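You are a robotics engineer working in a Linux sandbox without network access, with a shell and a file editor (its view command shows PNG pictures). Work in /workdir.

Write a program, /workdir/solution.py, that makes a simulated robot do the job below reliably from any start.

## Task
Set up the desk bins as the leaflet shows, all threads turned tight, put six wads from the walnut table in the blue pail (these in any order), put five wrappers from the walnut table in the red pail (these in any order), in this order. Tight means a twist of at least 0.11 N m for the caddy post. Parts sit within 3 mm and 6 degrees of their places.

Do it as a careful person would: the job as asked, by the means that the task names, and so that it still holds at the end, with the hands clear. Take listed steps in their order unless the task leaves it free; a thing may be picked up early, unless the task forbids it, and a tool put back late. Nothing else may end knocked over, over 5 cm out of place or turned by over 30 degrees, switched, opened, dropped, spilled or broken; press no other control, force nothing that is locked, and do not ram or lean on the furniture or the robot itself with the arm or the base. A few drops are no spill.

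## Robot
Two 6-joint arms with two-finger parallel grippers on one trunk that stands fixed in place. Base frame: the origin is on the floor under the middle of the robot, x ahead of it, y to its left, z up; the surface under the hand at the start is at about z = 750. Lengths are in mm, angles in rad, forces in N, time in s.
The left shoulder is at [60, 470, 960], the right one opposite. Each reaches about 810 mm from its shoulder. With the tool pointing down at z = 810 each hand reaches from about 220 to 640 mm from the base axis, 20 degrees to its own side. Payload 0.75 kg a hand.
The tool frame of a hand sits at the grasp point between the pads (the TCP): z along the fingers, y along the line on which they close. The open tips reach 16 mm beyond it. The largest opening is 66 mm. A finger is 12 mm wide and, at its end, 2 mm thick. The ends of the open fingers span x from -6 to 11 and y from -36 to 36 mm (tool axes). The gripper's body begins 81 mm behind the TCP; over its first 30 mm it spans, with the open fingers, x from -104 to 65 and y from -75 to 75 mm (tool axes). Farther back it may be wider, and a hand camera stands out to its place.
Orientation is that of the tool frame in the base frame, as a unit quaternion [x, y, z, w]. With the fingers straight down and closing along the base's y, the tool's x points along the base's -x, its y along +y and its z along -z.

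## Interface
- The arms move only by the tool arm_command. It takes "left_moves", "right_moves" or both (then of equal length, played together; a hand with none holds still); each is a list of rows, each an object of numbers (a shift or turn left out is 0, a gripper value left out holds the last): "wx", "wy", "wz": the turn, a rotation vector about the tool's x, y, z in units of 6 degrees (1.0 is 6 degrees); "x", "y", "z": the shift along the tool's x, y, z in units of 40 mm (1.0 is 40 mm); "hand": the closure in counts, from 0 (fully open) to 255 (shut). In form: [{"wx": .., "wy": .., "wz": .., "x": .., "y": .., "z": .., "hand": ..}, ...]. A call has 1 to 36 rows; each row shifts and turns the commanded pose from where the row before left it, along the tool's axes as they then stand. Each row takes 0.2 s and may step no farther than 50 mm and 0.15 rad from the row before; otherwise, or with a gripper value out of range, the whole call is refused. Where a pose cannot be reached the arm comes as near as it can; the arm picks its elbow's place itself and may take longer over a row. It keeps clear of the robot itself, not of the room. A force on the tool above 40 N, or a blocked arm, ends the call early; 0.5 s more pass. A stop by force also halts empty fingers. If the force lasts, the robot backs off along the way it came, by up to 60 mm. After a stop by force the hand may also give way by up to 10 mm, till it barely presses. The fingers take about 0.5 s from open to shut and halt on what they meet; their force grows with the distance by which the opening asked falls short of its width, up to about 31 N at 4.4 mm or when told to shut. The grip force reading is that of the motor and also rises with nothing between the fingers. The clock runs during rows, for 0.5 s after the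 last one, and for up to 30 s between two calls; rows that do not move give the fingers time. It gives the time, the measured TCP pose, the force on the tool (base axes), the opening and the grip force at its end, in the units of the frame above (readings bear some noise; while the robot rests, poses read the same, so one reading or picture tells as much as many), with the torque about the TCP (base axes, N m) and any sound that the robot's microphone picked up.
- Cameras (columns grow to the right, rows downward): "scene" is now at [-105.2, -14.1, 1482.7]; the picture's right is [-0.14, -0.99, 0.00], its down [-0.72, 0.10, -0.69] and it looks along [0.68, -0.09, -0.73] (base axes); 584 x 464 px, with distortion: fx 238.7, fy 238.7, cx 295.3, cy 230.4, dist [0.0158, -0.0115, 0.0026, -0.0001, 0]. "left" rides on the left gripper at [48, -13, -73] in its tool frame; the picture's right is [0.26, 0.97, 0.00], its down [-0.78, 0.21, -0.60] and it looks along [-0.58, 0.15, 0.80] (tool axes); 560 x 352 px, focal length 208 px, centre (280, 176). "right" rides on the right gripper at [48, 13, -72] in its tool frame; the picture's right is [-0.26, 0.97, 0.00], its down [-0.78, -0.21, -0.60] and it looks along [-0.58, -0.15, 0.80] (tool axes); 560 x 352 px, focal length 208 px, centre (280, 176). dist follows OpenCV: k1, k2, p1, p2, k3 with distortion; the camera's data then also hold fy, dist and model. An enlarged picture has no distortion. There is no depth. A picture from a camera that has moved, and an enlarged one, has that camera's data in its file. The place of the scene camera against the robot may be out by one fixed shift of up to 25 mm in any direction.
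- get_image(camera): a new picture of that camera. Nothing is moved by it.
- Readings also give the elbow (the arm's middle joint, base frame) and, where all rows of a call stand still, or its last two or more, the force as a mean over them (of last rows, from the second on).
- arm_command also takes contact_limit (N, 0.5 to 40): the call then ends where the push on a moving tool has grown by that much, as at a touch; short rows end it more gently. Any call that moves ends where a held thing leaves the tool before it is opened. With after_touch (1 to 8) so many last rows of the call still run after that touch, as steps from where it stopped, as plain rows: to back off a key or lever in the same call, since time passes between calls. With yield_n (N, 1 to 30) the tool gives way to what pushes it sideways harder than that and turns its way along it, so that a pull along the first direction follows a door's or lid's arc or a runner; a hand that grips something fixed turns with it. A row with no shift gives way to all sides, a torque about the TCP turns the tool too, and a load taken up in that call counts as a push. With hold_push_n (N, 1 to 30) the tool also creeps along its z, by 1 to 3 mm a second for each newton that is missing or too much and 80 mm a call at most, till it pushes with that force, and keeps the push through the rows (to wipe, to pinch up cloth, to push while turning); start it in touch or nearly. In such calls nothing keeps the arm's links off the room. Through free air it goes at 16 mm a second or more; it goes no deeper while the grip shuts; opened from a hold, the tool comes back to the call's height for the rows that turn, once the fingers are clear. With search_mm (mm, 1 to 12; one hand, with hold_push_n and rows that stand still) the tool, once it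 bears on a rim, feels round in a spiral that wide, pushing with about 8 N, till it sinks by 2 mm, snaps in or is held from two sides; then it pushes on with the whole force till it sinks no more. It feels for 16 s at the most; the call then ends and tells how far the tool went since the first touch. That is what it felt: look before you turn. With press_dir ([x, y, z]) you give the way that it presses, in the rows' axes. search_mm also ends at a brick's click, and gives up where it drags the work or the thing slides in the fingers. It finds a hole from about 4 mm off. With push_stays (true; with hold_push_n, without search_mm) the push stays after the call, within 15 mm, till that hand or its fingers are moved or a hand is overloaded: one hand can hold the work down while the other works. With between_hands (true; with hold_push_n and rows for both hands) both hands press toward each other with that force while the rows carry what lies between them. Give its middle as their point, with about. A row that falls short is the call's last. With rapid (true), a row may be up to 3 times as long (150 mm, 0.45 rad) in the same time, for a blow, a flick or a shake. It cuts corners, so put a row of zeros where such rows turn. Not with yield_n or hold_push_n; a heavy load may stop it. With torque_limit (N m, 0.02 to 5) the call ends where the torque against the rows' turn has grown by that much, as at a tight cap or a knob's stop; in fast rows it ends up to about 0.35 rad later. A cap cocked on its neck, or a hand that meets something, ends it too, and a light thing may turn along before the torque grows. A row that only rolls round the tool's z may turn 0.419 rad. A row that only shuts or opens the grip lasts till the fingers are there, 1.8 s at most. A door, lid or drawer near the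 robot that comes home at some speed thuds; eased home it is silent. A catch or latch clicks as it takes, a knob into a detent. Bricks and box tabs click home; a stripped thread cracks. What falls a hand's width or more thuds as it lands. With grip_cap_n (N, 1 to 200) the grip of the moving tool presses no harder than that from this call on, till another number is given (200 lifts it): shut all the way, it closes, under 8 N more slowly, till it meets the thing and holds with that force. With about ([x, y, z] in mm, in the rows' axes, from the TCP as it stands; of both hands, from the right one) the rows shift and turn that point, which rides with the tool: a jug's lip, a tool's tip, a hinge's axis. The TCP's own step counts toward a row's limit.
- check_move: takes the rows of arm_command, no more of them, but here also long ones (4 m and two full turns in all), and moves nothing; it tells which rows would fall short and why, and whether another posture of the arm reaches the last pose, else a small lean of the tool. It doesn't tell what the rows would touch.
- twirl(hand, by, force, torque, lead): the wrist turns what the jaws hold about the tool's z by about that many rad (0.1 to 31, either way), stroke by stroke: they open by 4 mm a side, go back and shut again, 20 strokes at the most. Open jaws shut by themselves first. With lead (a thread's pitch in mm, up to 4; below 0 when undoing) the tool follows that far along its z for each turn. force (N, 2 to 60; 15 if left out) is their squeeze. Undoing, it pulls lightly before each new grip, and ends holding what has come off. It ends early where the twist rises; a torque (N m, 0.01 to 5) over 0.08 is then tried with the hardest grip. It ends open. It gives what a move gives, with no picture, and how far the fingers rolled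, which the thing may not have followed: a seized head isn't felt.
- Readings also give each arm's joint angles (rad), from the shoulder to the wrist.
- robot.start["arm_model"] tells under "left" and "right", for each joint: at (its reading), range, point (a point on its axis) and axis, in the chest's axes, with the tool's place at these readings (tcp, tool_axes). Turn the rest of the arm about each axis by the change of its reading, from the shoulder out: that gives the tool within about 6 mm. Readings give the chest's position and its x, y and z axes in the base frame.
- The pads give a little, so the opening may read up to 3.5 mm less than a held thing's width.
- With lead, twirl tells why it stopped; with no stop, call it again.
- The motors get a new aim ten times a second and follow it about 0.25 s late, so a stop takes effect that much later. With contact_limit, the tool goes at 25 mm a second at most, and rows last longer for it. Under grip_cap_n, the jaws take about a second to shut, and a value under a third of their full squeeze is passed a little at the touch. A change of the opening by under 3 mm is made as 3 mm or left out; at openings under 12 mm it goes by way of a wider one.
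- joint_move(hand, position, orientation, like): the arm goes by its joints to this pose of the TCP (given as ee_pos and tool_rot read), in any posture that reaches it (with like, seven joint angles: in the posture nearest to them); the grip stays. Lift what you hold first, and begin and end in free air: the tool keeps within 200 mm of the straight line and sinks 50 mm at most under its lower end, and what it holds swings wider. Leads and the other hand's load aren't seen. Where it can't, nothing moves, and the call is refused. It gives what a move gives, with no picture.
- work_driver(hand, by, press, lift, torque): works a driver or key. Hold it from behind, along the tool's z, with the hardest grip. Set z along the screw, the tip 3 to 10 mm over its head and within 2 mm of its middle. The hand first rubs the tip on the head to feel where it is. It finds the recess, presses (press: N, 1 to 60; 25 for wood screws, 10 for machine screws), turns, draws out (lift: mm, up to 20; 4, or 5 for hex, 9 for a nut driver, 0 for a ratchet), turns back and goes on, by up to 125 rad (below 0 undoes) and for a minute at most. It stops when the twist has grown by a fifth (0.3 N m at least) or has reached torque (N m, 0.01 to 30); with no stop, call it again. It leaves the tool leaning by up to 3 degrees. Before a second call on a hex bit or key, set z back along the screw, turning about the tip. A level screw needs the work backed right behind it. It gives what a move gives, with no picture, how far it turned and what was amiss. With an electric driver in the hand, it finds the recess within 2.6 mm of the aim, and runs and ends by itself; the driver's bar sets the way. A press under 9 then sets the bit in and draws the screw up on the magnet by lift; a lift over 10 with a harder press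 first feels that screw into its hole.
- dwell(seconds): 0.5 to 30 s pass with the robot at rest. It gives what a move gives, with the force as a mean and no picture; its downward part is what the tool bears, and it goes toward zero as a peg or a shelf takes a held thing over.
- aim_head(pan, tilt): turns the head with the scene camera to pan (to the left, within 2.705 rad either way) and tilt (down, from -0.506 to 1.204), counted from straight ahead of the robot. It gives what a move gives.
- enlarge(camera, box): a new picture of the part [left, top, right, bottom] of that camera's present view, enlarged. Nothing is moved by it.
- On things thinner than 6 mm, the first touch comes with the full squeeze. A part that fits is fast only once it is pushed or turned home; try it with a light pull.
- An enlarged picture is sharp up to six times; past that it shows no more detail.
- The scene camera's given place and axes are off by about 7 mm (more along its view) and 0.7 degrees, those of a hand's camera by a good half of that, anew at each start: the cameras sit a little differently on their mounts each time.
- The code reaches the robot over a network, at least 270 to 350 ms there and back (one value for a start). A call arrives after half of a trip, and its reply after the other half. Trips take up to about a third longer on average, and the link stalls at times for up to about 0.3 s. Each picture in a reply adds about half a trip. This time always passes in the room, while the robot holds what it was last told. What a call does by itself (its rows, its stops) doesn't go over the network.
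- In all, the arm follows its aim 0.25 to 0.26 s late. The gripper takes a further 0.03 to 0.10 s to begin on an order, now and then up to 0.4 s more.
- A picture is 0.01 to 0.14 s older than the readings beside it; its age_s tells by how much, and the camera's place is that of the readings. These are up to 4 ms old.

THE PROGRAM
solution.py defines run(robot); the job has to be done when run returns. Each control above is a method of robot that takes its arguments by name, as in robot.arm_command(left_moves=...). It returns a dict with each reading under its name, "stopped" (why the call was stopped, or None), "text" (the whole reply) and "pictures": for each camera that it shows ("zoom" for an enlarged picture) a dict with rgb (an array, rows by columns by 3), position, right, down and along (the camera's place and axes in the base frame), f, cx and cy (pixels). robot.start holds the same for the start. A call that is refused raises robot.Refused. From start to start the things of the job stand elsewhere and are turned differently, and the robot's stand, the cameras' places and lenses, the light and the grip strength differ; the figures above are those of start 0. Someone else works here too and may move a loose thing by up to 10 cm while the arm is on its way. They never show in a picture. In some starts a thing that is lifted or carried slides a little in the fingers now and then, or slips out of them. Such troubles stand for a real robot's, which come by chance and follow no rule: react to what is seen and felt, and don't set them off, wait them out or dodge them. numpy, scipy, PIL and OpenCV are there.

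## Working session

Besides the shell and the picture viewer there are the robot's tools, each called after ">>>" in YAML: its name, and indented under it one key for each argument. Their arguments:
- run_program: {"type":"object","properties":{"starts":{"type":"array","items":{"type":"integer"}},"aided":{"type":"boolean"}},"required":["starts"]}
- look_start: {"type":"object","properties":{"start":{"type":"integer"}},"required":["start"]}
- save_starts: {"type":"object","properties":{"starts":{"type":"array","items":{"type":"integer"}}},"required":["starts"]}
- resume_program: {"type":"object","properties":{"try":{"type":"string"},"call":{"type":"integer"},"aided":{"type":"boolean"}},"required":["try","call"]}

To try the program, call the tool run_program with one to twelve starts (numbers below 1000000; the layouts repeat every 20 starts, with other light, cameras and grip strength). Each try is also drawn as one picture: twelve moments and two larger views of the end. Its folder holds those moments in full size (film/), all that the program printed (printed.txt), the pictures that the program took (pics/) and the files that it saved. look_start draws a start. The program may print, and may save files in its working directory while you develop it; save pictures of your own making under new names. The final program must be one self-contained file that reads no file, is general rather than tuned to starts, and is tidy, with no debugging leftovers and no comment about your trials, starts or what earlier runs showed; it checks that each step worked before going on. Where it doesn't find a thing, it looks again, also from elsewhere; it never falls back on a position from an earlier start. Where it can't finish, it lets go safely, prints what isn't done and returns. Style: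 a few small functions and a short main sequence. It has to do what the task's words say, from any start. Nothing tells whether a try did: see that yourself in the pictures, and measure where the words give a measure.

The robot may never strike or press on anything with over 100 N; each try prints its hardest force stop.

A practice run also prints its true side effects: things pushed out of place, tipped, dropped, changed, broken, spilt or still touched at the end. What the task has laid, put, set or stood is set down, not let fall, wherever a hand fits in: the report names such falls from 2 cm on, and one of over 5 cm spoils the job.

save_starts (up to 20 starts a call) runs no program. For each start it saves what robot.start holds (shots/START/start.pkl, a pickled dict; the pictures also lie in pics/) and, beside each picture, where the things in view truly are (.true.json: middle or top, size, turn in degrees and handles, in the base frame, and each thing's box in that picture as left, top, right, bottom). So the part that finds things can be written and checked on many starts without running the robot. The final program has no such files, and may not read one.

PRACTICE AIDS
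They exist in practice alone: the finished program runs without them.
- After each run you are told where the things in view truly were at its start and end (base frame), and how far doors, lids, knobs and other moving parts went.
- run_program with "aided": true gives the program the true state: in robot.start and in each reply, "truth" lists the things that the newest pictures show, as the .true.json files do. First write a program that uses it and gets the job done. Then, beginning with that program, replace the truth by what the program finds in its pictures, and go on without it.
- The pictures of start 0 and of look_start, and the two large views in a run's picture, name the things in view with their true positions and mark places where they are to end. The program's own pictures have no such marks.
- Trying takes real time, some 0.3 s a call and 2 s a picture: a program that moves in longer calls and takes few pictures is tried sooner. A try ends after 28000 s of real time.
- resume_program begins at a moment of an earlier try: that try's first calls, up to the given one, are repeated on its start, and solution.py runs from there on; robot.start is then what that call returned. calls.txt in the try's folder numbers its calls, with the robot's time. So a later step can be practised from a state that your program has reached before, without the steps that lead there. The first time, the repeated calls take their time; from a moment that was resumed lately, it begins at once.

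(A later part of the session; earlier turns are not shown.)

```bash
cd /workdir && cat src/40_arm* src/50_bench*
```

```text
# ---------------------------------------------------------------- the arms

UPPER_ARM, FOREARM, HAND = 305.9, 300.0, 199.7
JOINT_AXES = (Z, Y, Y, Z, Y, Z)
LOWEST = np.array([-2.2, -1.2, 0.36, -2.4, 0.25, -3.04])
HIGHEST = np.array([2.2, 1.39, 2.6, 2.4, 2.10, 3.04])
DOWN = spin(Y, np.pi)
STICTION = np.array([0.16, 0.7, 0.4, 0.16, 0.22, 0.18]) * DEG  # how far each joint trails its command
STIFFNESS = np.array([61, 252, 240, 47, 135, 30]) * 1000  # N mm/rad
SWAY = np.outer([-2.2, 2, -1.8, 1.6, -1.4, 1.2, -1, 0.8, -0.6, 0.4, 0], STICTION * [1, 1, -1, 1, 1, 1])
ERROR_SPREAD = np.r_[np.array([0.7, 0.7, 0.9, 2.5, 2.5, 3.5]) * DEG,  # offsets of the joints
                     12, 12, 10, 0.5 * DEG, 0.5 * DEG,  # place of the shoulder
                     0.4, 0.4, 0.8, 0.2 * DEG, 0.2 * DEG, 0.2 * DEG]  # place of the camera
FINGER = np.array([(16, -3.5, 8, 0, 2), (-20, -14, 16, 3, 18), (-47, -26, 26, 5, 28), (-80, -26, 26, 5, 28)])  # z, xs, ys
HAND_BOXES = (((-20, 35), (-75, 75), (-115, -79)), ((35, 65), (-38, 38), (-105, -72)),
              ((-104, -20), (-38, 38), (-160, -105)), ((-38, 38), (-38, 38), (-200, -115)))


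def joint_frames(angles):
    """The frames of the six joints and of the tool, seen from the shoulder."""
    frames, pose = [], np.eye(4)
    for k, (axis, length) in enumerate(zip(JOINT_AXES, (0, UPPER_ARM, FOREARM, 0, 0, HAND))):
        frames.append(pose @ spin(axis, angles[..., k]))
        pose = frames[-1] @ slide(z=length)
    return frames + [pose]


def joint_angles(tool, least_bend=0.0):
    """The angles that give the tool this pose, seen from the shoulder; a stretched arm where it is too far."""
    x, y, z = np.moveaxis(tool[..., :3, 3] - HAND * tool[..., :3, 2], -1, 0)
    bend = np.arccos(np.clip((x * x + y * y + z * z - UPPER_ARM ** 2 - FOREARM ** 2) / (2 * UPPER_ARM * FOREARM), -1, 1))
    swing, bend = np.arctan2(y, x), np.maximum(bend, least_bend)
    lift = np.arctan2(np.hypot(x, y), z) - np.arctan2(FOREARM * np.sin(bend), UPPER_ARM + FOREARM * np.cos(bend))
    wrist = spin(Y, -lift - bend) @ spin(Z, -swing) @ tool
    return np.stack([swing, lift, bend, np.arctan2(wrist[..., 1, 2], wrist[..., 0, 2]),
                     np.arccos(np.clip(wrist[..., 2, 2], -1, 1)), np.arctan2(wrist[..., 2, 1], -wrist[..., 2, 0])], -1)


def droop(angles):
    """How far the arm's weight pulls each joint from its command."""
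    outreach = np.linalg.norm(joint_frames(angles)[-1][..., :2, 3], axis=-1)
    return (np.array([0, 0.1, 0.35, 0, 0, 0]) + np.multiply.outer(outreach, [0, 0.0019, 0, 0, 0, 0])) * DEG


def leeway(angles):
    """How far the joints are from the nearest end of their ranges."""
    return np.minimum(angles - LOWEST, HIGHEST - angles).min(-1)


def paced(aims, speed):
    """Joint angles along a path through the aims, for each row of at most so many mm."""
    aims = np.vstack([np.linspace(a, b, 2 + int(abs(b - a).max() / 0.02))[:-1] for a, b in zip(aims, aims[1:])] + [aims[-1]])
    poses = joint_frames(aims)[-1]
    steps = change_between(poses[:-1], poses[1:])
    spent = np.cumsum(np.maximum(np.linalg.norm(steps[:, :3], axis=1) / speed, np.linalg.norm(steps[:, 3:], axis=1) / 0.14))
    marks = np.linspace(0, spent[-1], 2 + int(spent[-1]))[1:]
    return np.stack([np.interp(marks, np.r_[0, spent], column) for column in aims.T], 1)


def finger_points(opening, side, depths=(16, 9, 2, -6, -14, -23, -34, -47, -63, -80)):
    sections = np.stack([np.interp(np.negative(depths), -FINGER[:, 0], column) for column in FINGER.T], 1)
    points = np.vstack([block((left, (left + right) / 2, right), (inner, outer), (z,)) for z, left, right, inner, outer in sections])
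    return (points + [0, opening / 2, 0]) * [1, side, 1]


def finger_edges(view, opening, pose):
    """The outline of the fingertips in the hand's camera; pose is that of the tool, taken about the camera."""
    lines = (((13.9, 13.7, -11), (8.85, 2.8, 14.2), 12), ((6.6, 0, 16), (-2, 0, 16), 6), ((-1.8, 0.07, 14.2), (-13.9, 3.4, -20), 12))
    for (start, end, count), side in itertools.product(lines, (1, -1)):
        points = (np.linspace(start, end, count) + [0, opening / 2, 0]) * [1, side, 1] - view.pose[:3, 3]
        along = unit(np.gradient(view.project(apply(pose, points)), axis=0))
        yield 'any', points, along @ [[0, 1], [-1, 0]]


def camera_pose(picture):
    return frame(picture['position'], np.stack([picture['right'], picture['down'], picture['along']], 1))


def zoom(robot, camera, wide, pixels, margin=8):
    """An enlarged picture that holds these pixels of the camera's wide view."""
    size = np.array(wide.rgb.shape[1::-1], float)
    pixels = np.clip(pixels + 0.5, 0, size)
    extent = size * np.clip(((np.ptp(pixels, axis=0) + 2 * margin) / size).max(), 0.07, 1)
    corner = np.clip((pixels.min(0) + pixels.max(0) - extent) / 2, 0, size - extent)
    return robot.enlarge(camera=camera, box=[*map(float, corner), *map(float, corner + extent)])['pictures']['zoom']


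class Arm:
    """Moves an arm to true poses, making up for its calibrated errors and for the friction in its joints."""

    def __init__(self, robot, side):
        self.robot, self.side, self.sign = robot, side, 1 if side == 'left' else -1
        self.shoulder = slide(60, 470 * self.sign, 960)
        self.given_mount = frame((48.1, -12.7 * self.sign, -72.7), np.transpose(
            [[0.256 * self.sign, 0.9666, 0], [-0.7755, 0.2054 * self.sign, -0.597], [-0.5772, 0.1528 * self.sign, 0.8022]]))
        self.mount = self.given_mount
        self.wide = View(robot.start['pictures'][side], self.mount)
        self.error, self.sightings = np.zeros(len(ERROR_SPREAD)), []
        self.home = joint_angles(slide(220, 50 * self.sign, 120) @ DOWN)
        self.load, self.load_pose = None, None  # the part in the hand and its pose in the tool's frame
        self.snapped = False
        self.read(robot.start)
        self.aim, self.trim = self.angles - droop(self.angles), np.zeros(6)  # the command, and what it needs beyond the droop

    def read(self, reply):
        tool = frame(reply[f'{self.side}_ee_pos'], Rotation.from_quat(reply[f'{self.side}_tool_rot']).as_matrix())
        self.angles = joint_angles(inverse(self.shoulder) @ tool)
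        self.opening, self.force = reply[f'{self.side}_grip_width'], np.array(reply[f'{self.side}_contact_force'])
        self.twist = reply[f'{self.side}_wrist_torque'][Z]
        self.snapped |= 'snap' in str(reply.get('heard'))
        return reply

    def true_frames(self, angles, error=None):
        error = self.error if error is None else error
        base = nudged(self.shoulder, np.r_[error[6:11], 0])
        return [base @ pose for pose in joint_frames(angles + error[:6])]

    def angles_for(self, pose, least_bend=0.0):
        base = nudged(self.shoulder, np.r_[self.error[6:11], 0])
        return joint_angles(inverse(base) @ pose, least_bend) - self.error[:6]

    def bearing(self, pose):
        return np.arctan2(pose[..., 1, 3] - self.shoulder[1, 3], pose[..., 0, 3] - self.shoulder[0, 3])

    @property
    def pose(self):
        return self.true_frames(self.angles)[-1]

    def command(self, rows, **options):
        reply = self.read(self.robot.arm_command(**{f'{self.side}_moves': rows}, **options))
        if reply['stopped'] or 'out of reach' in reply['text']:
            self.aim = self.angles - droop(self.angles) + self.trim
        if self.load and 'left the tool' in str(reply['stopped']):
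            name, self.load = self.load.name, None
            self.back_out(min(self.opening + 16, 66))
            raise Trouble(f'the {name} has slipped out of the fingers')
        return reply

    def send(self, aims, **options):
        """Runs the command through these joint angles, one to a row; gives why it was stopped, or None."""
        poses = joint_frames(np.vstack([self.aim, aims]))[-1]
        steps = change_between(np.eye(4), inverse(poses[:-1]) @ poses[1:]) / np.repeat([40, 6 * DEG], 3)
        rows = [dict(zip(('x', 'y', 'z', 'wx', 'wy', 'wz'), map(float, step))) for step in steps]
        for first in range(0, len(rows), 36):
            reply = self.command(rows[first:first + 36], **options)
            if reply['stopped'] or 'out of reach' in reply['text']:
                return reply['stopped'] or 'out of reach'
        self.aim = aims[-1]
        return None

    def give(self, force):
        """How far the joints give under this force on the tool."""
        *joints, tool = self.true_frames(self.angles)
        levers = [np.cross(joint[:3, axis], tool[:3, 3] - joint[:3, 3]) for joint, axis in zip(joints, JOINT_AXES)]
        return np.array(levers) @ force / STIFFNESS

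    def weigh(self):
        """Takes the trim of the two joints that bear the arm from the force reading."""
        self.trim[1:3] = (self.aim + self.give(self.force) + droop(self.angles) - self.angles)[1:3]

    def follow(self, path, speed=40, push=0.0, **options):
        """Moves through a list of joint angles at so many mm a row; the command leads each joint by its friction."""
        path = np.vstack([self.angles, path])
        lead = self.trim - droop(path[1:]) + STICTION * np.tanh(np.diff(path, axis=0) / (0.1 * DEG)) - self.give([0, 0, push])
        aims = np.vstack([self.aim, np.stack([path[:-1] + lead, path[1:] + lead], 1).reshape(-1, 6)])
        return self.send(paced(aims, speed), **options)

    def line(self, start, end):
        """The joint angles along the straight line between two poses, or as near to it as the arm reaches."""
        change = change_between(start, end)
        count = 2 + int(max(np.linalg.norm(change[:3]) / 20, np.linalg.norm(change[3:]) / 0.15))
        return self.angles_for(np.array([nudged(start, change * share) for share in np.linspace(0, 1, count)]), LOWEST[2] - 0.06)

    def go(self, pose, speed=15, **options):
        return self.follow(self.line(self.pose, pose)[1:], speed, **options)

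    def settle(self, pose, tolerance=0.9, tries=3):
        """Corrects the command until the tool has come to this pose; a fading sway frees the joints from their friction."""
        goal = self.angles_for(pose, LOWEST[2] - 0.06)
        for _ in range(tries):
            off = change_between(self.pose, pose)
            if max(*abs(off[:3] / [1, 1, 2]), 100 * np.linalg.norm(off[3:])) < tolerance or self.send(goal - droop(goal) + self.trim + SWAY):
                break
            self.trim = self.trim + 0.7 * (goal - self.angles)

    def roll(self, angle, step, **options):
        """Turns the last joint alone to this angle, by so much a row."""
        aims = np.linspace(self.aim, np.r_[self.aim[:5], angle], 2 + int(abs(angle - self.aim[5]) / step))
        return self.send(np.vstack([aims[1:], aims[-1]]), **options)

    def relax(self):
        """Takes the command back to where the tool is, so that it presses on nothing; the last joint keeps its aim."""
        self.weigh()
        self.send(paced(np.array([self.aim, np.r_[(self.angles - droop(self.angles) + self.trim)[:5], self.aim[5]]]), 20))

    def grip(self, opening, **options):
        """Opens the fingers that far; 0 shuts them on what lies between."""
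        if opening == 0 or abs(opening - self.opening) > 2:
            self.command([{'hand': float(np.interp(opening, (0, 19, 35, 50, 66), (255, 180, 120, 60, 0)))}], **options)
        return self.opening

    def back_out(self, opening):
        self.grip(opening)
        self.go(self.pose @ slide(z=-45))

    def rest_at(self, angles):
        """Ends a move with a joint move, after which the commanded pose is known again."""
        tool = self.shoulder @ joint_frames(angles)[-1]
        with contextlib.suppress(self.robot.Refused):
            self.read(self.robot.joint_move(hand=self.side, position=tool[:3, 3].tolist(),
                                            orientation=Rotation.from_matrix(tool[:3, :3]).as_quat().tolist()))
            self.aim, self.trim = angles, np.zeros(6)

    def hide(self, view, whole_arm=False):
        """Marks where the fingers, or all of the arm, stand in a view."""
        for side in (1, -1):
            fingers = finger_points(self.opening - 1.6, side, (16, -20, -48)) * [1.1, 1.04, 1.03]
            view.cover(apply(self.pose, fingers), view.hidden)
        if whole_arm:
            frames = self.true_frames(self.angles)
            for pose, box in [(frames[-1], box) for box in HAND_BOXES] + [(frames[2], ((-42, 42), (-42, 42), (0, FOREARM + 40)))]:
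                view.cover(apply(pose, block(*box)), view.hidden)
        return view

    def look(self, points):
        """An enlarged view of these points from the hand's camera."""
        picture = zoom(self.robot, self.side, self.wide, self.wide.project(apply(inverse(self.pose), points)))
        self.angles = joint_angles(inverse(self.shoulder) @ camera_pose(picture) @ inverse(self.given_mount))
        return self.hide(View(picture, self.pose @ nudged(self.mount, self.error[11:])))

    def find_fingers(self):
        """Finds where the camera sits on the hand, from its pictures of the fingertips."""
        sights = []
        for opening in (36, 50, 66):
            self.grip(opening)
            picture = zoom(self.robot, self.side, self.wide, self.wide.project(block((-15, 20), (-46, 46), (-5, 16))))
            sights.append((View(picture, self.given_mount), self.opening))
        self.mount = fit_mount(sights, self.given_mount)

    def calibrate(self):
        """Fits the arm's errors to all sightings: joint angles, a landmark's pose in the camera and its true pose."""
        angles, seen, true = map(np.array, zip(*self.sightings))

        def misses(scaled):
            error = scaled * ERROR_SPREAD
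            off = change_between(true, self.true_frames(angles, error)[-1] @ nudged(self.mount, error[11:]) @ seen)
            return np.r_[(off / [0.6, 0.6, 0.8, 0.3 * DEG, 0.3 * DEG, 0.15 * DEG]).ravel(), scaled]

        self.error = least_squares(misses, self.error / ERROR_SPREAD, loss='soft_l1', f_scale=1.5).x * ERROR_SPREAD


def fit_mount(sights, mount):
    guess = slide(*mount[:3, 3])
    shifts = block(*[np.arange(-11, 11.1)] * 3)
    scores = 0
    for view, opening in sights:
        for _, points, normals in finger_edges(view, opening, guess):
            pixels = view.project(apply(guess, points[::2]) + shifts[:, None])
            step = sample(view.rgb, pixels + 4 * normals[::2]) - sample(view.rgb, pixels - 4 * normals[::2])
            scores = scores + np.minimum(np.linalg.norm(step, axis=2), 25).sum(1)
    found, share = fit(sights, slide(*shifts[scores.argmax()]) @ guess, np.repeat([3, 0.15 * DEG], 3), (1.5, 1, 0.6), finger_edges)
    return guess @ inverse(found) @ mount


# ---------------------------------------------------------------- what is where on the table

LOOSE = (BLUE_PAIL, RED_PAIL, YELLOW_RING, GREEN_RING, KNOB, RED_SIGN, BLUE_SIGN, POST)
TABLE_X, TABLE_Y = (205, 880), (-760, 760)


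class Bench:
    """The robot, and the poses of all things as they were last seen."""

    def __init__(self, robot):
        self.robot = robot
        self.left, self.right = self.arms = Arm(robot, 'left'), Arm(robot, 'right')
        self.poses, self.mounted = {}, set()
        self.wide = self.map = None
        self.decoys = []  # places where the table only looks like litter to the scene camera
        self.failures, self.chance = 0, np.random.default_rng(0)
        self.leaflet = np.array([[TABLE_X[1], -100], [TABLE_X[1], 100], [TABLE_X[1] + 50, 0]])

    def vary(self, spread, count):
        """Random numbers that grow with the failures of the present step, so that no try repeats the last."""
        return self.chance.normal(0, spread * min(self.failures, 3), count)

    def aim_head(self):
        self.robot.aim_head(pan=0, tilt=0.85)
        picture = self.robot.get_image(camera='scene')['pictures']['scene']
        self.wide = View(picture, camera_pose(picture))

    def scene_view(self, picture):
        view = View(picture, self.wide.pose)
        for arm in self.arms:
            arm.hide(view, whole_arm=True)
        return view

    def look(self, points, margin=4):
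        """An enlarged view of these points from the scene camera."""
        return self.scene_view(zoom(self.robot, 'scene', self.wide, self.wide.project(points), margin))

    def overview(self):
        pixels = self.wide.project(block(TABLE_X, TABLE_Y, (TABLE, TABLE + 20)))
        (left, top), (right, bottom) = np.clip([pixels.min(0), pixels.max(0)], 0, self.wide.rgb.shape[1::-1])
        cuts = np.linspace(left, right, 4)
        tiles = [zoom(self.robot, 'scene', self.wide, np.array([[a, top - 6], [b, bottom]]), 3) for a, b in zip(cuts, cuts[1:])]
        return self.scene_view(stitch(tiles))

    def place_caddy(self, pose):
        self.poses[CADDY] = on_table(*pose[:2, 3], yaw_of(pose))
        self.poses.update({part: self.poses[CADDY] @ SEATS[part] for part in self.mounted})

    def shape(self, part):
        """The part as it shows now."""
        if part is CADDY:
            return assembly(self.mounted)
        if RING_OF.get(part) in self.mounted:
            part_to_ring = inverse(SEATS[part]) @ SEATS[RING_OF[part]]
            pieces = part.pieces + [piece.moved(part_to_ring) for piece in RING_OF[part].pieces]
            return replace(part, pieces=pieces, sunk=hidden_foot(part))
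        return replace(part, sunk=hidden_foot(part)) if part in self.mounted else part

    def find_caddy(self, view, spread=ON_TABLE):
        """The caddy's pose: near where it was, or else where its blue and its red side show."""
        shape = self.shape(CADDY)
        sides = (blobs(view, view.mask(part.colour), TABLE + (75 if part in self.mounted else PLATE), 900) for part in (BLUE_PAIL, RED_PAIL))
        guesses = [on_table(*(blue + red)[:2] / 2, np.arctan2(*(red - blue)[1::-1])) @ slide(y=-WELL_Y)
                   for blue, red in itertools.product(*sides) if abs(np.linalg.norm((red - blue)[:2]) - 2 * WELL_X) < 25]
        for guess in (self.poses.get(CADDY), search(view, shape, guesses, 20)[1]):
            if guess is not None:
                pose, share = fit([(self.look(apply(guess, shape.corners)), shape)], guess, spread, (10, 7, 4, 2, 1.2, 1.2))
                if share > 0.6:
                    return pose
        raise Trouble('the caddy is not to be seen')

    def find(self, part, view):
        """Seeks a loose part on the whole table; the colour of parts that were found before is passed over."""
        lift = RACK_FLOOR if part.sunk else 0
        seeds = blobs(view, view.mask(part.colour), TABLE + lift + (part.height + part.sunk) / 2, 250)
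        if part is POST and BLUE_SIGN in self.poses:
            seeds = np.vstack([seeds, apply(self.poses[BLUE_SIGN], [0, 35, 0])])
        seeds = [seed for seed in seeds if TABLE_X[0] < seed[0] < TABLE_X[1] and TABLE_Y[0] < seed[1] < TABLE_Y[1]]
        found = [search(view, part, [on_table(*seed[:2], yaw, lift) for yaw in part.yaws], part.radius + 20) for seed in seeds]
        for _, guess in sorted((match for match in found if match[0] > 0.25), key=lambda match: -match[0]):
            pose, share = fit([(view, part)], guess, ON_TABLE)
            if 0.3 < share < 0.55:
                pose, share = fit([(self.look(apply(pose, part.corners), 8), part)], pose, ON_TABLE)
            if share > 0.45:
                return pose
        return None

    def survey(self):
        """Looks at the whole table and finds the loose parts and the litter anew, but for what an arm hides."""
        view = self.overview()
        self.poses = {part: pose for part, pose in self.poses.items() if part not in (self.left.load, self.right.load)
                      and (part in (CADDY, RACK) or (view.silhouette(part, pose) & view.hidden).any())}
        self.place_caddy(self.find_caddy(view))
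        for part in (*self.poses, *(part for part in LOOSE if part not in (*self.mounted, self.left.load, self.right.load))):
            pose = self.poses[part] if part in self.poses else self.find(part, view)
            if pose is not None:
                self.poses[part] = pose
                if part is not RACK:
                    area = cv2.dilate(view.silhouette(part, pose, above=part.sunk), disc(5))
                    for colour in {piece.colour for piece in part.pieces}:
                        view.mask(colour)[area > 0] = 0
        for part, offset in ((BLUE_SIGN, 0), (RED_SIGN, 35)):
            if part in self.poses and part not in self.mounted:
                self.poses[RACK] = self.poses[part] @ slide(0, offset, -RACK_FLOOR)
        if BLUE_SIGN not in self.poses and RED_SIGN in self.poses and RED_SIGN not in self.mounted:
            self.poses[BLUE_SIGN] = self.poses[RACK] @ slide(z=RACK_FLOOR)  # hidden behind the red one
        self.map = TableMap(view, TABLE_X, TABLE_Y, self.poses, whole_table=True)
        self.leaflet = cv2.convexHull(np.vstack([self.leaflet, self.map.leaflet()]).astype(np.float32))[:, 0]
        self.note_litter(self.map, self.decoys)

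    def note_litter(self, table_map, passed_over=()):
        known = [*passed_over, *(self.poses[piece] for piece in self.litter('wad', 'wrapper'))]
        for name, pose in table_map.litter():
            on_the_table = depth_in(self.leaflet, pose[None, :2, 3])[0] < -8 and TABLE_X[0] < pose[0, 3] < TABLE_X[1] - 60
            if on_the_table and all(distance(pose, other) > 25 for other in known):
                self.poses[scrap(name)] = pose

    def kit(self):
        return {part: pose for part, pose in self.poses.items() if part in (CADDY, RACK, *LOOSE)}

    def room(self, changes=()):
        """The room as it is, or with some things elsewhere or, for None, gone."""
        return Room({part: pose for part, pose in {**self.poses, **dict(changes)}.items() if pose is not None}, self.leaflet)

    def arm_for(self, part):
        return self.left if part in (KNOB, BLUE_PAIL, YELLOW_RING) or part.name == 'wad' else self.right

    def litter(self, *names):
        return [part for part in self.poses if part.name in names]
```

```bash
cd /workdir && cat src/60_routes* src/75_caddy* src/90_main*
```

```text
# ---------------------------------------------------------------- keeping clear

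PLATFORM_X, PLATFORM_TOP = 210.0, 835.0


def box_points(*spans):
    points = block(*(np.linspace(a, b, 2 + int((b - a) / 25)) for a, b in spans))
    return points[((points == points.min(0)) | (points == points.max(0))).any(1)]


HAND_POINTS = np.vstack([box_points(*box) for box in HAND_BOXES])


class Room:
    """The table, the robot's platform, the leaflet and the things on the table."""

    def __init__(self, poses, leaflet):
        tubes = [(*apply(pose, [x, y, 0])[:2], middle, half, pose[2, 3] + bottom, pose[2, 3] + top)
                 for part, pose in poses.items() for x, y, middle, half, bottom, top in part.tubes]
        for a, b in zip(leaflet, np.roll(leaflet, 1, 0)):
            tubes += [(x + 12, y, 0, 15, TABLE, TABLE + 330) for x, y in np.linspace(a, b, 2 + int(np.linalg.norm(b - a) / 18))[1:]]
        self.tubes = np.array(tubes, np.float32)

    def gaps(self, points, enough=40, table=TABLE):
        """The distance of each point from the nearest thing, as far as it is below enough."""
        x, y, z = np.moveaxis(points.astype(np.float32), -1, 0)
        platform = np.maximum(0.9 * (x - PLATFORM_X) + 0.4 * (z - TABLE), z - PLATFORM_TOP)
        gaps = np.minimum(np.minimum(z - table, platform), enough)
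        least, most = points.min((0, 1), initial=1e4), points.max((0, 1), initial=-1e4)
        for middle_x, middle_y, middle, half, bottom, top in self.tubes:
            span = middle + half + enough
            if not (least[0] - span < middle_x < most[0] + span and least[1] - span < middle_y < most[1] + span):
                continue
            near = (abs(x - middle_x) < span) & (abs(y - middle_y) < span) & (z < top + enough)
            beside = abs(np.hypot(x[near] - middle_x, y[near] - middle_y) - middle) - half
            above = np.maximum(z[near] - top, bottom - z[near])
            gap = np.hypot(np.maximum(beside, 0), np.maximum(above, 0)) + np.minimum(np.maximum(beside, above), 0)
            gaps[near] = np.minimum(gaps[near], gap)
        return gaps

    def clearance(self, arm, angles, opening, load=None, enough=40):
        """For each row of joint angles, how near the hand, the forearm and the load's points come to anything."""
        frames = arm.true_frames(np.reshape(angles, (-1, 6)))
        tip = np.vstack([finger_points(opening, 1), finger_points(opening, -1), np.empty((0, 3)) if load is None else load])
        forearm = apply(frames[2], block((0,), (0,), np.linspace(120, FOREARM, 5)))
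        return np.min([self.gaps(apply(frames[-1], tip), enough, TABLE - 10).min(1),
                       self.gaps(apply(frames[-1], HAND_POINTS), enough + 4).min(1) - 4,
                       self.gaps(forearm, enough + 50).min(1) - 50], 0)


def load_points(arm):
    if arm.load is None:
        return None
    corners = arm.load.corners
    return apply(arm.load_pose, corners[::1 + len(corners) // 80])


def way_out(arm, pose, height, outreach):
    """Joint angles that lead from a pose straight up to this height, and then in to this distance from the shoulder."""
    top, outward = slide(z=max(height - pose[2, 3], 0)) @ pose, (pose - arm.shoulder)[:2, 3]
    inner = slide(*outward * min(outreach / np.linalg.norm(outward) - 1, 0)) @ top
    return np.vstack([arm.line(pose, top), arm.line(top, inner)])


def route(room, arm, goal, margin):
    """The lowest way up, over and down to the goal's joint angles that keeps clear, else the clearest."""
    start, end = arm.pose, arm.true_frames(goal)[-1]
    if np.linalg.norm((start - end)[:3, 3]) < 25 and abs(goal - arm.angles).max() < 0.25:
        return [goal]
    at_ends = room.clearance(arm, [arm.angles, goal], arm.opening, load_points(arm), margin)
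    options = []
    for height, outreach in itertools.product(min(start[2, 3], end[2, 3]) + np.arange(0, 360, 20), (np.inf, 560)):
        up, down = way_out(arm, start, height, outreach), way_out(arm, end, height, outreach)[::-1]
        over = np.linspace(up[-1], down[0], 2 + int(abs(down[0] - up[-1]).max() / 0.05))
        path = np.vstack([up, over, down])
        needed = np.repeat([0.7 * at_ends[0] - 1, margin - 1, 0.7 * at_ends[1] - 1], [len(up), len(over), len(down)])
        gaps = room.clearance(arm, path, arm.opening, load_points(arm), margin)
        if leeway(path).min() > -0.15 and abs(path[:, 5]).max() < HIGHEST[5]:
            if (gaps >= needed).all():
                return path
            options.append(((gaps - np.minimum(needed, 8)).min(), path))
    spare, path = max(options, key=lambda option: option[0], default=(-99, None))
    if spare < -4:
        raise Trouble(f'the {arm.side} arm has no clear way')
    return path


def travel(bench, arm, goal, margin=22):
    """Takes the hand, and what it holds, to these joint angles."""
    if abs(goal - arm.angles).max() > 0.02:
        stopped = arm.follow(route(bench.room(), arm, goal, margin), 30 if arm.load else 42)
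        if stopped:
            raise Trouble(f'the {arm.side} arm was stopped: {stopped}')


def park(bench, but=None):
    """Takes the empty hands out of the scene camera's sight."""
    for arm in bench.arms:
        if arm is not but and not arm.load and abs(arm.home - arm.angles).max() > 0.05:
            travel(bench, arm, arm.home)
            arm.rest_at(arm.home)


# ---------------------------------------------------------------- calibrating the arms

def views_onto(bench, arm, place, most_slant, ranges, margin):
    """Joint angles, drawn at random, that show this place to the hand's camera."""
    bearing, slant, roll, away = np.random.default_rng(len(arm.sightings)).uniform(
        (-np.pi, 0, -np.pi, ranges[0]), (np.pi, most_slant, np.pi, ranges[1]), (2500, 4)).T
    tools = (place @ spin(Z, bearing) @ spin(Y, slant) @ slide(z=away) @ DOWN @ spin(Z, roll)
             @ spin(Y, 20 * DEG) @ slide(*-arm.mount[:3, 3]))
    angles = arm.angles_for(tools)
    good = (leeway(angles) > 0.1) & (abs(angles[:, 3]) < 1.3) & (tools[:, 2, 2] < -0.5) & (tools[:, 1, 3] * arm.sign > -200)
    angles = angles[good][:300]
    return angles[bench.room().clearance(arm, angles, 66, enough=margin + 1) > margin]


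def viewpoints(bench, arm, count, margin):
    """Joint angles that show the caddy to the hand's camera, as unlike each other and the earlier ones as may be."""
    angles = views_onto(bench, arm, bench.poses[CADDY], 58 * DEG, (190, 380), margin)
    chosen = [sighting[0] for sighting in arm.sightings] or [arm.home]
    for _ in range(min(count, len(angles))):
        unlike = np.linalg.norm((angles[:, None] - chosen) * [1.5, 1.5, 1.5, 1.2, 1.2, 0.5], axis=2).min(1)
        chosen.append(angles[unlike.argmax()])
    return sorted(chosen[max(len(arm.sightings), 1):], key=lambda angles: angles[5])


def sight_caddy(bench, arm):
    """Finds the caddy in the hand's camera, and refits the arm's errors so that it lies where the scene camera saw it."""
    caddy, rough = bench.poses[CADDY], len(arm.sightings) < 3
    view = arm.look(apply(caddy, block((-150, 150), (-74, 74), (0, 30)) * (1.35 if rough else 1.05)))
    guess = search(view, CADDY, [caddy @ spin(Z, turn * DEG) for turn in (-6, 0, 6)], 70)[1] if rough else caddy
    pose, share = fit([(view, CADDY)], guess, FREE, (14, 8, 4, 2, 1.2, 1.2) if rough else (6, 4, 2, 1.2, 1.2))
    if share > 0.6:
        arm.sightings.append((arm.angles, inverse(view.pose) @ pose, caddy))
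        arm.calibrate()


def calibrate(bench, arm, count, margin):
    goal = len(arm.sightings) + count - 1
    for _ in range(3):
        for angles in viewpoints(bench, arm, goal + 1 - len(arm.sightings), margin):
            travel(bench, arm, angles, margin - 10)
            sight_caddy(bench, arm)
        if len(arm.sightings) >= goal:
            return park(bench)
    raise Trouble(f"the {arm.side} hand's camera does not find the caddy")


def get_ready(bench):
    for arm in bench.arms:
        start = arm.pose
        arm.follow(np.vstack([arm.line(start, slide(z=max(1040 - start[2, 3], 0)) @ start), arm.home]))
        arm.rest_at(arm.home)
    bench.aim_head()
    seen = bench.find_caddy(bench.overview(), FREE)
    bench.place_caddy(seen)
    bench.wide.pose = bench.poses[CADDY] @ inverse(seen) @ bench.wide.pose
    bench.survey()
    for arm in bench.arms:
        arm.find_fingers()
        calibrate(bench, arm, 5, 60)


# ---------------------------------------------------------------- bringing the caddy within reach of both arms

WORK_X, WORK_YAW, TURNING_X = 338.0, -90 * DEG, 400.0
BY_BOTH_WELLS = Grips(from_above(slide(0, WELL_Y, 28) @ spin(Z, np.pi / 2), LEANS[2:-2]), 66, (50, 60))
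BY_ONE_WALL = Grips(resting(from_above(slide([[-WELL_X], [WELL_X]], WELL_Y) @ all_round(54.5, 0)), 0, PLATE + 5), 26, (2.5, 10))
BY_ONE_WALL.costs += np.linalg.norm(BY_ONE_WALL.poses[:, :2, 3], axis=1) / 40
FOOTPRINT = box_points((-150, 150), (-74, 74), (10, 25))


def workplace(bench):
    """The caddy's place: as far to the right of the middle as the right hand needs to stand upright over the post."""
    places = on_table(WORK_X, np.arange(0, -61, -5), WORK_YAW)
    elbow = bench.right.angles_for(places @ SEATS[POST] @ GRIPS['post'].upright().poses[0] @ slide(z=-HEADROOM))[:, 2]
    return places[np.argmax(np.minimum(elbow, 0.62))]


def turn_to_go(pose):
    return wrap(WORK_YAW - yaw_of(pose))


def caddy_lane(pose, goal):
    """The outline of the ground that the caddy will cross, and that the hands need beside it."""
    areas = [apply(pose, FOOTPRINT * [1.1, 1, 1]), apply(goal, FOOTPRINT * [1.25, 1.2, 1])]
    if abs(turn_to_go(pose)) > 35 * DEG:
        areas.append(circle(180, 0, TURNING_X))
    return cv2.convexHull(np.vstack(areas)[:, :2].astype(np.float32))[:, 0]


def clear_lane(bench):
    """Moves the small things out of the caddy's way, each to the side of the arm that will need it."""
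    lane = caddy_lane(bench.poses[CADDY], workplace(bench))
    behind = bench.poses[CADDY][0, 3] + 40
    for _ in range(20):
        in_way = [part for part, pose in bench.poses.items() if part is not CADDY and part is not RACK and not part.sunk
                  and depth_in(lane, pose[None, :2, 3])[0] > -min(part.radius, 30) and pose[0, 3] < behind]
        if not in_way:
            return
        if not any(move_aside(bench, part, lane, wanted) for wanted in (True, False) for part in in_way):
            raise Trouble(f"the {in_way[0].name} is in the caddy's way")


def move_aside(bench, part, lane, to_its_side):
    arm = bench.arm_for(part)
    spots = free_spots(bench, part, np.array([330, 330 * arm.sign]) if to_its_side else bench.poses[part][:2, 3], lane)
    return shift_to(bench, part, spots[in_easy_reach(arm, spots)] if to_its_side else spots, lambda place: True)


def next_stages(pose, goal):
    """Where the caddy might go next and by which grips, the best first."""
    x, y, yaw, turn = pose[0, 3], pose[1, 3], yaw_of(pose), turn_to_go(pose)
    if abs(turn) < 35 * DEG:
        yield goal, BY_BOTH_WELLS
    else:
        for share in (1, 0.5):
            if x < TURNING_X + 40:
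                yield on_table(TURNING_X, 0, yaw + share * np.clip(turn, -100 * DEG, 100 * DEG)), BY_BOTH_WELLS
        yield on_table(TURNING_X, 0, yaw), BY_BOTH_WELLS
    for grips, step, share in itertools.product((BY_BOTH_WELLS, BY_ONE_WALL), (130, 70), (1, 0.4)):
        if x > TURNING_X + 20:
            yield on_table(max(x - step, TURNING_X), y * share, yaw), grips
    yield on_table(x + 15, y + np.sign(y) * 40, yaw), BY_ONE_WALL


def drag_once(bench):
    others = bench.room({CADDY: None, **dict.fromkeys(bench.mounted)})
    for goal, grips in next_stages(bench.poses[CADDY], workplace(bench)):
        gaps = others.gaps(apply(between(bench.poses[CADDY], goal), FOOTPRINT), table=0).min(1)
        if gaps.min() > min(gaps[0] - 2, 8) and lead_to(bench, CADDY, grips, goal):
            return
    raise Trouble('there is no way to draw the caddy nearer')


def fetch_caddy(bench):
    for _ in range(8):
        if (abs(change_between(bench.poses[CADDY], workplace(bench))) < [9, 12, 1, 1, 1, 5 * DEG]).all():
            return
        clear_lane(bench)
        drag_once(bench)
        park(bench)
        bench.survey()
    raise Trouble('the caddy does not come to its place')


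# ---------------------------------------------------------------- the job

TRIES = 12


def recover(bench):
    """Feels what the hands still hold, takes the empty ones aside and looks at the table anew.

    A part that has failed twice in the same grip is set down, to be taken afresh.
    """
    for arm in bench.arms:
        if arm.load and arm.grip(0) < grips_of(arm.load).widths[0]:
            arm.load = None
    park(bench)
    bench.survey()
    for arm in bench.arms:
        if arm.load and not arm.load.sunk and bench.failures % 3 == 2:
            put_aside(bench, arm)


def attempt(bench, step, *arguments):
    for bench.failures in range(TRIES):
        try:
            if bench.failures:
                recover(bench)
            return step(bench, *arguments)
        except (Trouble, bench.robot.Refused) as trouble:
            last = trouble
    raise Trouble(last)


def withdraw(bench):
    """Sets down what the hands still hold and takes them clear."""
    for arm in bench.arms:
        with contextlib.suppress(Trouble, bench.robot.Refused):
            if arm.load is CADDY or arm.load in bench.mounted:
                release(bench, arm, grips_of(arm.load).opening)
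            elif arm.load:
                put_aside(bench, arm)
    with contextlib.suppress(Trouble, bench.robot.Refused):
        park(bench)


def refine_calibration(bench):
    for arm in bench.arms:
        calibrate(bench, arm, 5, 40)


STEPS = (('look round', get_ready),
         ('bring the caddy within reach', fetch_caddy),
         ('calibrate the arms', refine_calibration),
         ('screw the post tight', mount_post),
         ('snap the knob on', mount_knob),
         ('put the blue pail in', mount_pail, BLUE_PAIL),
         ('put the red pail in', mount_pail, RED_PAIL),
         ('turn the owls to the front', owls_to_front, 2.5 * DEG),
         ('lay the yellow ring on', lay_ring, YELLOW_RING),
         ('snap the yellow ring home', press_ring, YELLOW_RING),
         ('lay the green ring on', lay_ring, GREEN_RING),
         ('snap the green ring home', press_ring, GREEN_RING),
         ('check the owls', owls_to_front, 3.5 * DEG),
         ('put the red sign in', mount_sign, RED_SIGN),
         ('put the blue sign in', mount_sign, BLUE_SIGN),
         ('check the owls again', owls_to_front, 4 * DEG),
         *((f'put wad {k + 1} in the blue pail', bin_piece, 'wad', BLUE_PAIL) for k in range(6)),
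         ('check for stray wads', bin_strays, 'wad', BLUE_PAIL),
         *((f'put wrapper {k + 1} in the red pail', bin_piece, 'wrapper', RED_PAIL) for k in range(5)),
         ('check for stray wrappers', bin_strays, 'wrapper', RED_PAIL))


def run(robot):
    bench = Bench(robot)
    for number, (_, step, *arguments) in enumerate(STEPS):
        try:
            attempt(bench, step, *arguments)
        except Trouble as trouble:
            print(f'Stopped, as {trouble}. Not done:', '; '.join(name for name, *_ in STEPS[number:]))
            break
    withdraw(bench)
```

```bash
cd /workdir && cat src/70_handling*
```

```text
# ---------------------------------------------------------------- taking and setting down

STAND_OFF, HEADROOM = 65.0, 40.0  # room for the hand to draw back where it takes a thing, and where it puts it
IN_HAND = np.array([4, 4, 4, 0.006, 0.006, 0.006])
SWIVELS = np.array([0, -12, 12, -25, 25]) * DEG
LEANS = np.arange(-60, 61, 10) * DEG
ALL_ROUND = np.arange(0, 360, 15) * DEG


@dataclass(eq=False)
class Grips:
    """Poses of the tool in a part's frame, the opening to come with, the widths that mean a hold, and each pose's cost."""
    poses: np.ndarray
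    opening: float
    widths: tuple
    costs: np.ndarray = 0.0
    sweep: bool = False
    margin: float = 3.0

    def __post_init__(self):
        self.costs = self.costs + 1.5 * np.arccos(np.clip(-self.poses[:, 2, 2], -1, 1)) ** 2

    def upright(self):
        return Grips(self.poses[self.poses[:, 2, 2] < -0.99], self.opening, self.widths)


def from_above(places, leans=LEANS):
    """Tool poses at these places that close along their y, either way round, and lean about it."""
    return (np.reshape(places, (-1, 1, 1, 4, 4)) @ DOWN @ spin(Z, np.array([[0], [np.pi]])) @ spin(Y, leans)).reshape(-1, 4, 4)


def all_round(radius, z, slope=0.0):
    return spin(Z, ALL_ROUND) @ slide(0, radius, z) @ spin(X, -slope)


def resting(poses, opening, height):
    """The tool poses, raised till the lower fingertip is at this height."""
    tips = apply(poses, block((-3.5, 8), (-opening / 2 - 2, opening / 2 + 2), (16,)))
    return slide(z=height - tips[..., 2].min(1)) @ poses


def litter_grips(turns):
    turn, offset = block(turns, (-5, 0, 5)).T
    poses = resting(from_above(slide(offset) @ spin(Z, turn)), 66, 2.5)
    return Grips(poses, 66, (12, 58), np.repeat(0.8 * turn ** 2 + abs(offset) / 30, 2 * len(LEANS)), sweep=True)


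def sign_grips(side):
    """By an upper corner, with the hand leaning far out to that side and its camera low."""
    poses = slide(25 * side, 0, 41) @ spin(Z, np.pi * (side > 0)) @ DOWN @ spin(Y, np.array([-52, -56, -60]) * DEG)
    return Grips(poses, 13, (1.5, 7), np.array([1, 0, 0]), margin=0)


ON_A_FLAT = spin(Z, 7.5 * DEG)  # a pail's wall has 24 flats, and it turns till one of them lies on the pads
GRIPS = {'pail': Grips(from_above(ON_A_FLAT @ all_round(56.2, 113, 4.4 * DEG), LEANS[1:-1]), 30, (0.3, 9)),
         'ring': Grips(resting(from_above(all_round(57.6, 0)), 0, 2), 34, (5, 16)),
         'knob': Grips(from_above(all_round(0, 24)[:12], LEANS[1:-1]), 62, (33, 43)),
         'post': Grips(from_above(all_round(0, 92)[:12], LEANS[2:-2]), 46, (17, 25)),
         'sign': sign_grips(1),
         'wad': litter_grips(np.arange(-90, 76, 15) * DEG),
         'wrapper': litter_grips(np.arange(-30, 31, 10) * DEG)}


def grips_of(part):
    return BY_ONE_WALL if part is CADDY else GRIPS[part.name.split()[-1]]


def merits(bench, arm, part, place, grips, wanted, room=HEADROOM):
    """How well each wanted grip serves with the part at this place; minus infinity where it does not."""
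    merit = np.full(len(grips.poses), -np.inf)
    rows = np.flatnonzero(wanted)
    angles = arm.angles_for(place @ grips.poses[rows, None] @ slide(z=[0, -25, -room]))
    free = leeway(angles).min(1) * (np.ptp(angles, axis=1).max(1) < 1)
    rows, angles, free = rows[free > 0.02], angles[free > 0.02], free[free > 0.02]
    gaps = bench.room({part: place}).clearance(arm, angles, grips.opening, enough=12).reshape(-1, 3).min(1)
    merit[rows] = np.where(gaps > grips.margin, gaps / 12 + 2 * np.minimum(free, 0.3), -np.inf)
    return merit


def choose(bench, part, grips, arms, places=None, start=None):
    """The best arm, grip and place for taking the part from where it is, or from start, to one of the places; or None."""
    options = []
    for arm in arms:
        merit = merits(bench, arm, part, bench.poses[part] if start is None else start, grips, np.ones(len(grips.poses)), STAND_OFF)
        merit += bench.vary(0.15, len(merit)) - grips.costs
        best = np.isfinite(merit) & (merit >= np.sort(merit)[-min(len(merit), 400 // len([0] if places is None else places) + 20)])
        for place in [None] if places is None else places:
            total = merit if place is None else merit + merits(bench, arm, part, place, grips, best)
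            options.append((total.max(), arm, grips.poses[total.argmax()], place))
    merit, *choice = max(options, key=lambda option: option[0])
    return choice if np.isfinite(merit) else None


def choose_along(bench, part, grips, track):
    """The best arm and grip for leading the part along a track of poses; or None."""
    options = []
    for arm in bench.arms:
        jumps = abs(np.diff(arm.angles_for(track[:, None] @ grips.poses), axis=0)).max((0, 2))
        merit = np.where(jumps < 0.6, bench.vary(0.15, len(jumps)) - grips.costs, -np.inf)
        for place in track:
            merit += 2 * merits(bench, arm, part, place, grips, np.isfinite(merit), STAND_OFF) / len(track)
        options.append((merit.max(), arm, grips.poses[merit.argmax()]))
    merit, *choice = max(options, key=lambda option: option[0])
    return choice if np.isfinite(merit) else None


def examine(bench, arm, part):
    """Measures a part with the hand's camera; tells whether it was where it had been thought to be."""
    guess = bench.poses[part]
    if part.name in ('wad', 'wrapper'):
        view = arm.look(apply(guess, circle(70, 10)))
        found = TableMap(view, guess[0, 3] + np.array([-75, 75]), guess[1, 3] + np.array([-75, 75]), bench.kit()).litter()
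        pose = min((pose for name, pose in found if name == part.name), key=lambda pose: distance(pose, guess), default=None)
        if pose is None:
            bench.decoys.append(guess)
        else:
            pose = on_table(*pose[:2, 3], yaw_of(guess) + (part.name == 'wrapper') * wrap(2 * (yaw_of(pose) - yaw_of(guess))) / 2)
    else:
        view, shape = arm.look(apply(guess, part.corners * [1.2, 1.2, 1])), bench.shape(part)
        if part in SIGNS:  # the hand's camera sees it edge on, and tells only how far ahead it is
            pose = match(bench.look(apply(guess, circle(60, 20))), shape, guess)
            pose = pose if pose is None else fit([(view, shape)], pose, AHEAD, (6, 3, 1.5))[0]
        else:
            pose = match(view, in_any_colour(shape) if bench.failures % 4 == 3 and part is not CADDY else shape, guess)
    if pose is None:
        if part is not CADDY:
            del bench.poses[part]
        raise Trouble(f'the {part.name} is no longer where it was')
    bench.poses[part] = pose
    return distance(pose, guess) < 15 and abs(wrap(yaw_of(pose) - yaw_of(guess))) < 20 * DEG


def sweep_up(arm):
    """Shuts the fingers gently with their tips on the table, to catch a thing that is widest at its foot."""
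    step = arm.angles_for(slide(z=-2) @ arm.pose) - arm.angles
    for _ in range(10):
        if arm.force[Z] < 5.5:
            arm.send([arm.aim + step])
    arm.grip(0, grip_cap_n=12)
    arm.relax()


def close_in(bench, arm, part, grips, grip):
    """Brings the open fingers round the part and shuts them; gives False if it has moved and must be thought over."""
    park(bench, but=arm)
    arm.grip(66)
    travel(bench, arm, arm.angles_for(bench.poses[part] @ grip @ slide(z=-STAND_OFF)))
    if not examine(bench, arm, part):
        return False
    tool = bench.poses[part] @ grip
    arm.grip(grips.opening)
    arm.go(tool @ slide(z=-28))
    arm.settle(tool @ slide(z=-28), 3.5 if grips.sweep else 1.5)
    arm.go(tool, 8, contact_limit=10)
    if np.linalg.norm(change_between(arm.pose, tool)[:3]) > (13 if grips.sweep else 7):
        arm.go(tool @ slide(z=-STAND_OFF))
        raise Trouble(f'the fingers met something on their way to the {part.name}')
    if grips.sweep:
        sweep_up(arm)
    arm.load, arm.load_pose = part, inverse(arm.pose) @ bench.poses.pop(part)
    arm.grip(0, grip_cap_n=20 if grips.sweep else 200)
    if not grips.widths[0] < arm.opening < grips.widths[1]:
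        release(bench, arm, grips.opening)
        raise Trouble(f'the fingers missed the {part.name}')
    return True


def take(bench, arm, part, grips, grip):
    if not close_in(bench, arm, part, grips, grip):
        return False
    start = arm.pose
    stopped = arm.go(slide(z=15) @ start, 6)
    if stopped or arm.opening < grips.widths[0]:
        if stopped:
            arm.go(start, 6, contact_limit=8)
        release(bench, arm, grips.opening)
        raise Trouble(f'the {part.name} did not come up')
    if part.sunk:
        arm.go(slide(z=part.sunk + 15) @ start, 10)
    return True


def between(start, end, count=12):
    return np.array([nudged(start, share * change_between(start, end)) for share in np.linspace(0, 1, count)])


def lead_to(bench, part, grips, goal):
    """Slides the part to the goal without lifting it; gives False if no grip serves all the way."""
    choice = choose_along(bench, part, grips, between(bench.poses[part], goal))
    if choice and close_in(bench, choice[0], part, grips, choice[1]):
        arm = choice[0]
        arm.follow(arm.angles_for(between(arm.pose @ arm.load_pose, goal) @ inverse(arm.load_pose)), 12)
        release(bench, arm, grips.opening)
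        bench.poses[part] = goal
    return bool(choice)


def release(bench, arm, opening):
    """Lets go of the load where it is and backs out."""
    arm.relax()
    bench.poses[arm.load], arm.load = arm.pose @ arm.load_pose, None
    arm.back_out(opening)


def locate_load(bench, arm, sunk=0.0):
    """Measures how the part lies in the hand, with the hand's camera and the scene camera together."""
    part, guess = replace(arm.load, sunk=sunk), arm.pose @ arm.load_pose
    corners = apply(guess, part.corners * 1.2)
    if arm.load is KNOB:  # the hand hides it from the scene camera, and its gloss washes out its colour
        sights = [(arm.look(corners), in_any_colour(part))]
    else:
        sights = [(arm.look(corners), part), (bench.look(corners), part)]
    pose, share = fit(sights, guess, IN_HAND, (4, 3, 2, 1.2))
    for swivel in SWIVELS if share < 0.8 else ():
        other, better = fit(sights, arm.pose @ spin(Y, swivel) @ arm.load_pose, FREE, (12, 8, 4, 2, 1.2))
        if better > share + 0.1:
            pose, share = other, better - 0.08
    if share < 0.4:
        raise Trouble(f'the {part.name} is not seen in the hand')
    arm.load_pose = inverse(arm.pose) @ pose


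def holding(arm, place, above=0.0):
    """The tool's pose that has the load so far above a place."""
    return slide(z=above) @ place @ inverse(arm.load_pose)


def set_down(bench, arm, place):
    opening = grips_of(arm.load).opening
    travel(bench, arm, arm.angles_for(holding(arm, place, 22)))
    if arm.load in LOOSE:
        locate_load(bench, arm)
        arm.go(holding(arm, place, 12))
    arm.go(holding(arm, place, -1.5 if arm.load in LOOSE else 7), 8, contact_limit=8)
    release(bench, arm, opening)


def free_spots(bench, part, near, keep_out=None):
    """Bare places on the table for the part, the nearest to a point first."""
    spots = bench.map.bare_spots(min(part.radius + 12, 70))
    points = np.insert(spots, 2, TABLE + 10, axis=1)[:, None]
    spots = spots[bench.room({part: None}).gaps(points, 120, 0)[:, 0] > part.radius + 22]
    spots = spots[(spots[:, 0] > PLATFORM_X + part.radius + 25) & (spots[:, 0] < 700)]
    if keep_out is not None:
        spots = spots[depth_in(keep_out, spots) < -part.radius]
    return spots[np.argsort(np.linalg.norm(spots - near, axis=1))]


def shift_to(bench, part, spots, suits):
    """Moves the part to the first of the spots where it can be put so that it suits; gives False if there is none."""
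    start, grips, refused = bench.poses[part], grips_of(part), []
    arms = [arm for arm in bench.arms if choose(bench, part, grips, [arm])]
    for spot in spots if arms else ():
        if len(refused) < 25 and all(np.linalg.norm(spot - other) > 35 for other in refused):
            places = [place for place in on_table(*spot, yaw_of(start) + ALL_ROUND[::3]) if suits(place)]
            choice = choose(bench, part, grips, arms, places) if places else None
            if choice:
                arm, grip, place = choice
                if take(bench, arm, part, grips, grip):
                    set_down(bench, arm, place)
                return True
            refused.append(spot)
    return False


def in_easy_reach(arm, spots, farthest=540):
    away = np.linalg.norm(spots - arm.shoulder[:2, 3], axis=1)
    return (away > 270) & (away < farthest)


def pick_for(bench, part, grips, arm, places=None):
    """Takes the part with a grip that serves for one of the places, setting it down on the way if need be."""
    for _ in range(5):
        if arm.load is part:
            return
        if part not in bench.poses:
            raise Trouble(f'the {part.name} is not to be seen')
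        choice = choose(bench, part, grips, [arm], places)
        if choice:
            take(bench, arm, part, grips, choice[1])
            continue
        for farthest in () if part.sunk else (540, 600, 660, 700):
            spots = free_spots(bench, part, bench.poses[part][:2, 3])
            if shift_to(bench, part, spots[in_easy_reach(arm, spots, farthest)], lambda place: choose(bench, part, grips, [arm], places, place)):
                break
        else:
            raise Trouble(f'there is no way to take the {part.name}')
    raise Trouble(f'the {part.name} could not be taken')


def best_place(bench, arm, places):
    """The place that is best to reach with the load as it is held."""
    grip = Grips(inverse(arm.load_pose)[None], grips_of(arm.load).opening, ())
    return max(places, key=lambda place: max(merits(bench, arm, arm.load, place, grip, [True])[0], -9)
               - 0.2 * abs(arm.angles_for(holding(arm, place)) - arm.angles).max())


def put_aside(bench, arm):
    """Sets the load down on a free spot."""
    travel(bench, arm, arm.home)
    bench.survey()
    spots = free_spots(bench, arm.load, arm.pose[:2, 3])
    spots = spots[in_easy_reach(arm, spots, 620)]
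    places = [place for spot in spots[::1 + len(spots) // 8] for place in on_table(*spot, ALL_ROUND[::3])]
    if not places:
        raise Trouble(f'there is no room for the {arm.load.name}')
    set_down(bench, arm, best_place(bench, arm, places))


def hand_over(bench, giver, taker, grips, meeting, place):
    """The taker takes the giver's load in the air, with a grip that serves for the place."""
    part = giver.load
    travel(bench, giver, giver.angles_for(holding(giver, meeting)))
    locate_load(bench, giver)
    giver.settle(holding(giver, meeting), 1.5)
    bench.poses[part] = giver.pose @ giver.load_pose
    choice = choose(bench, part, grips, [taker], place[None])
    if not (choice and close_in(bench, taker, part, grips, choice[1])):
        raise Trouble(f'the {part.name} cannot be handed over')
    release(bench, giver, grips.opening)
    del bench.poses[part]
```

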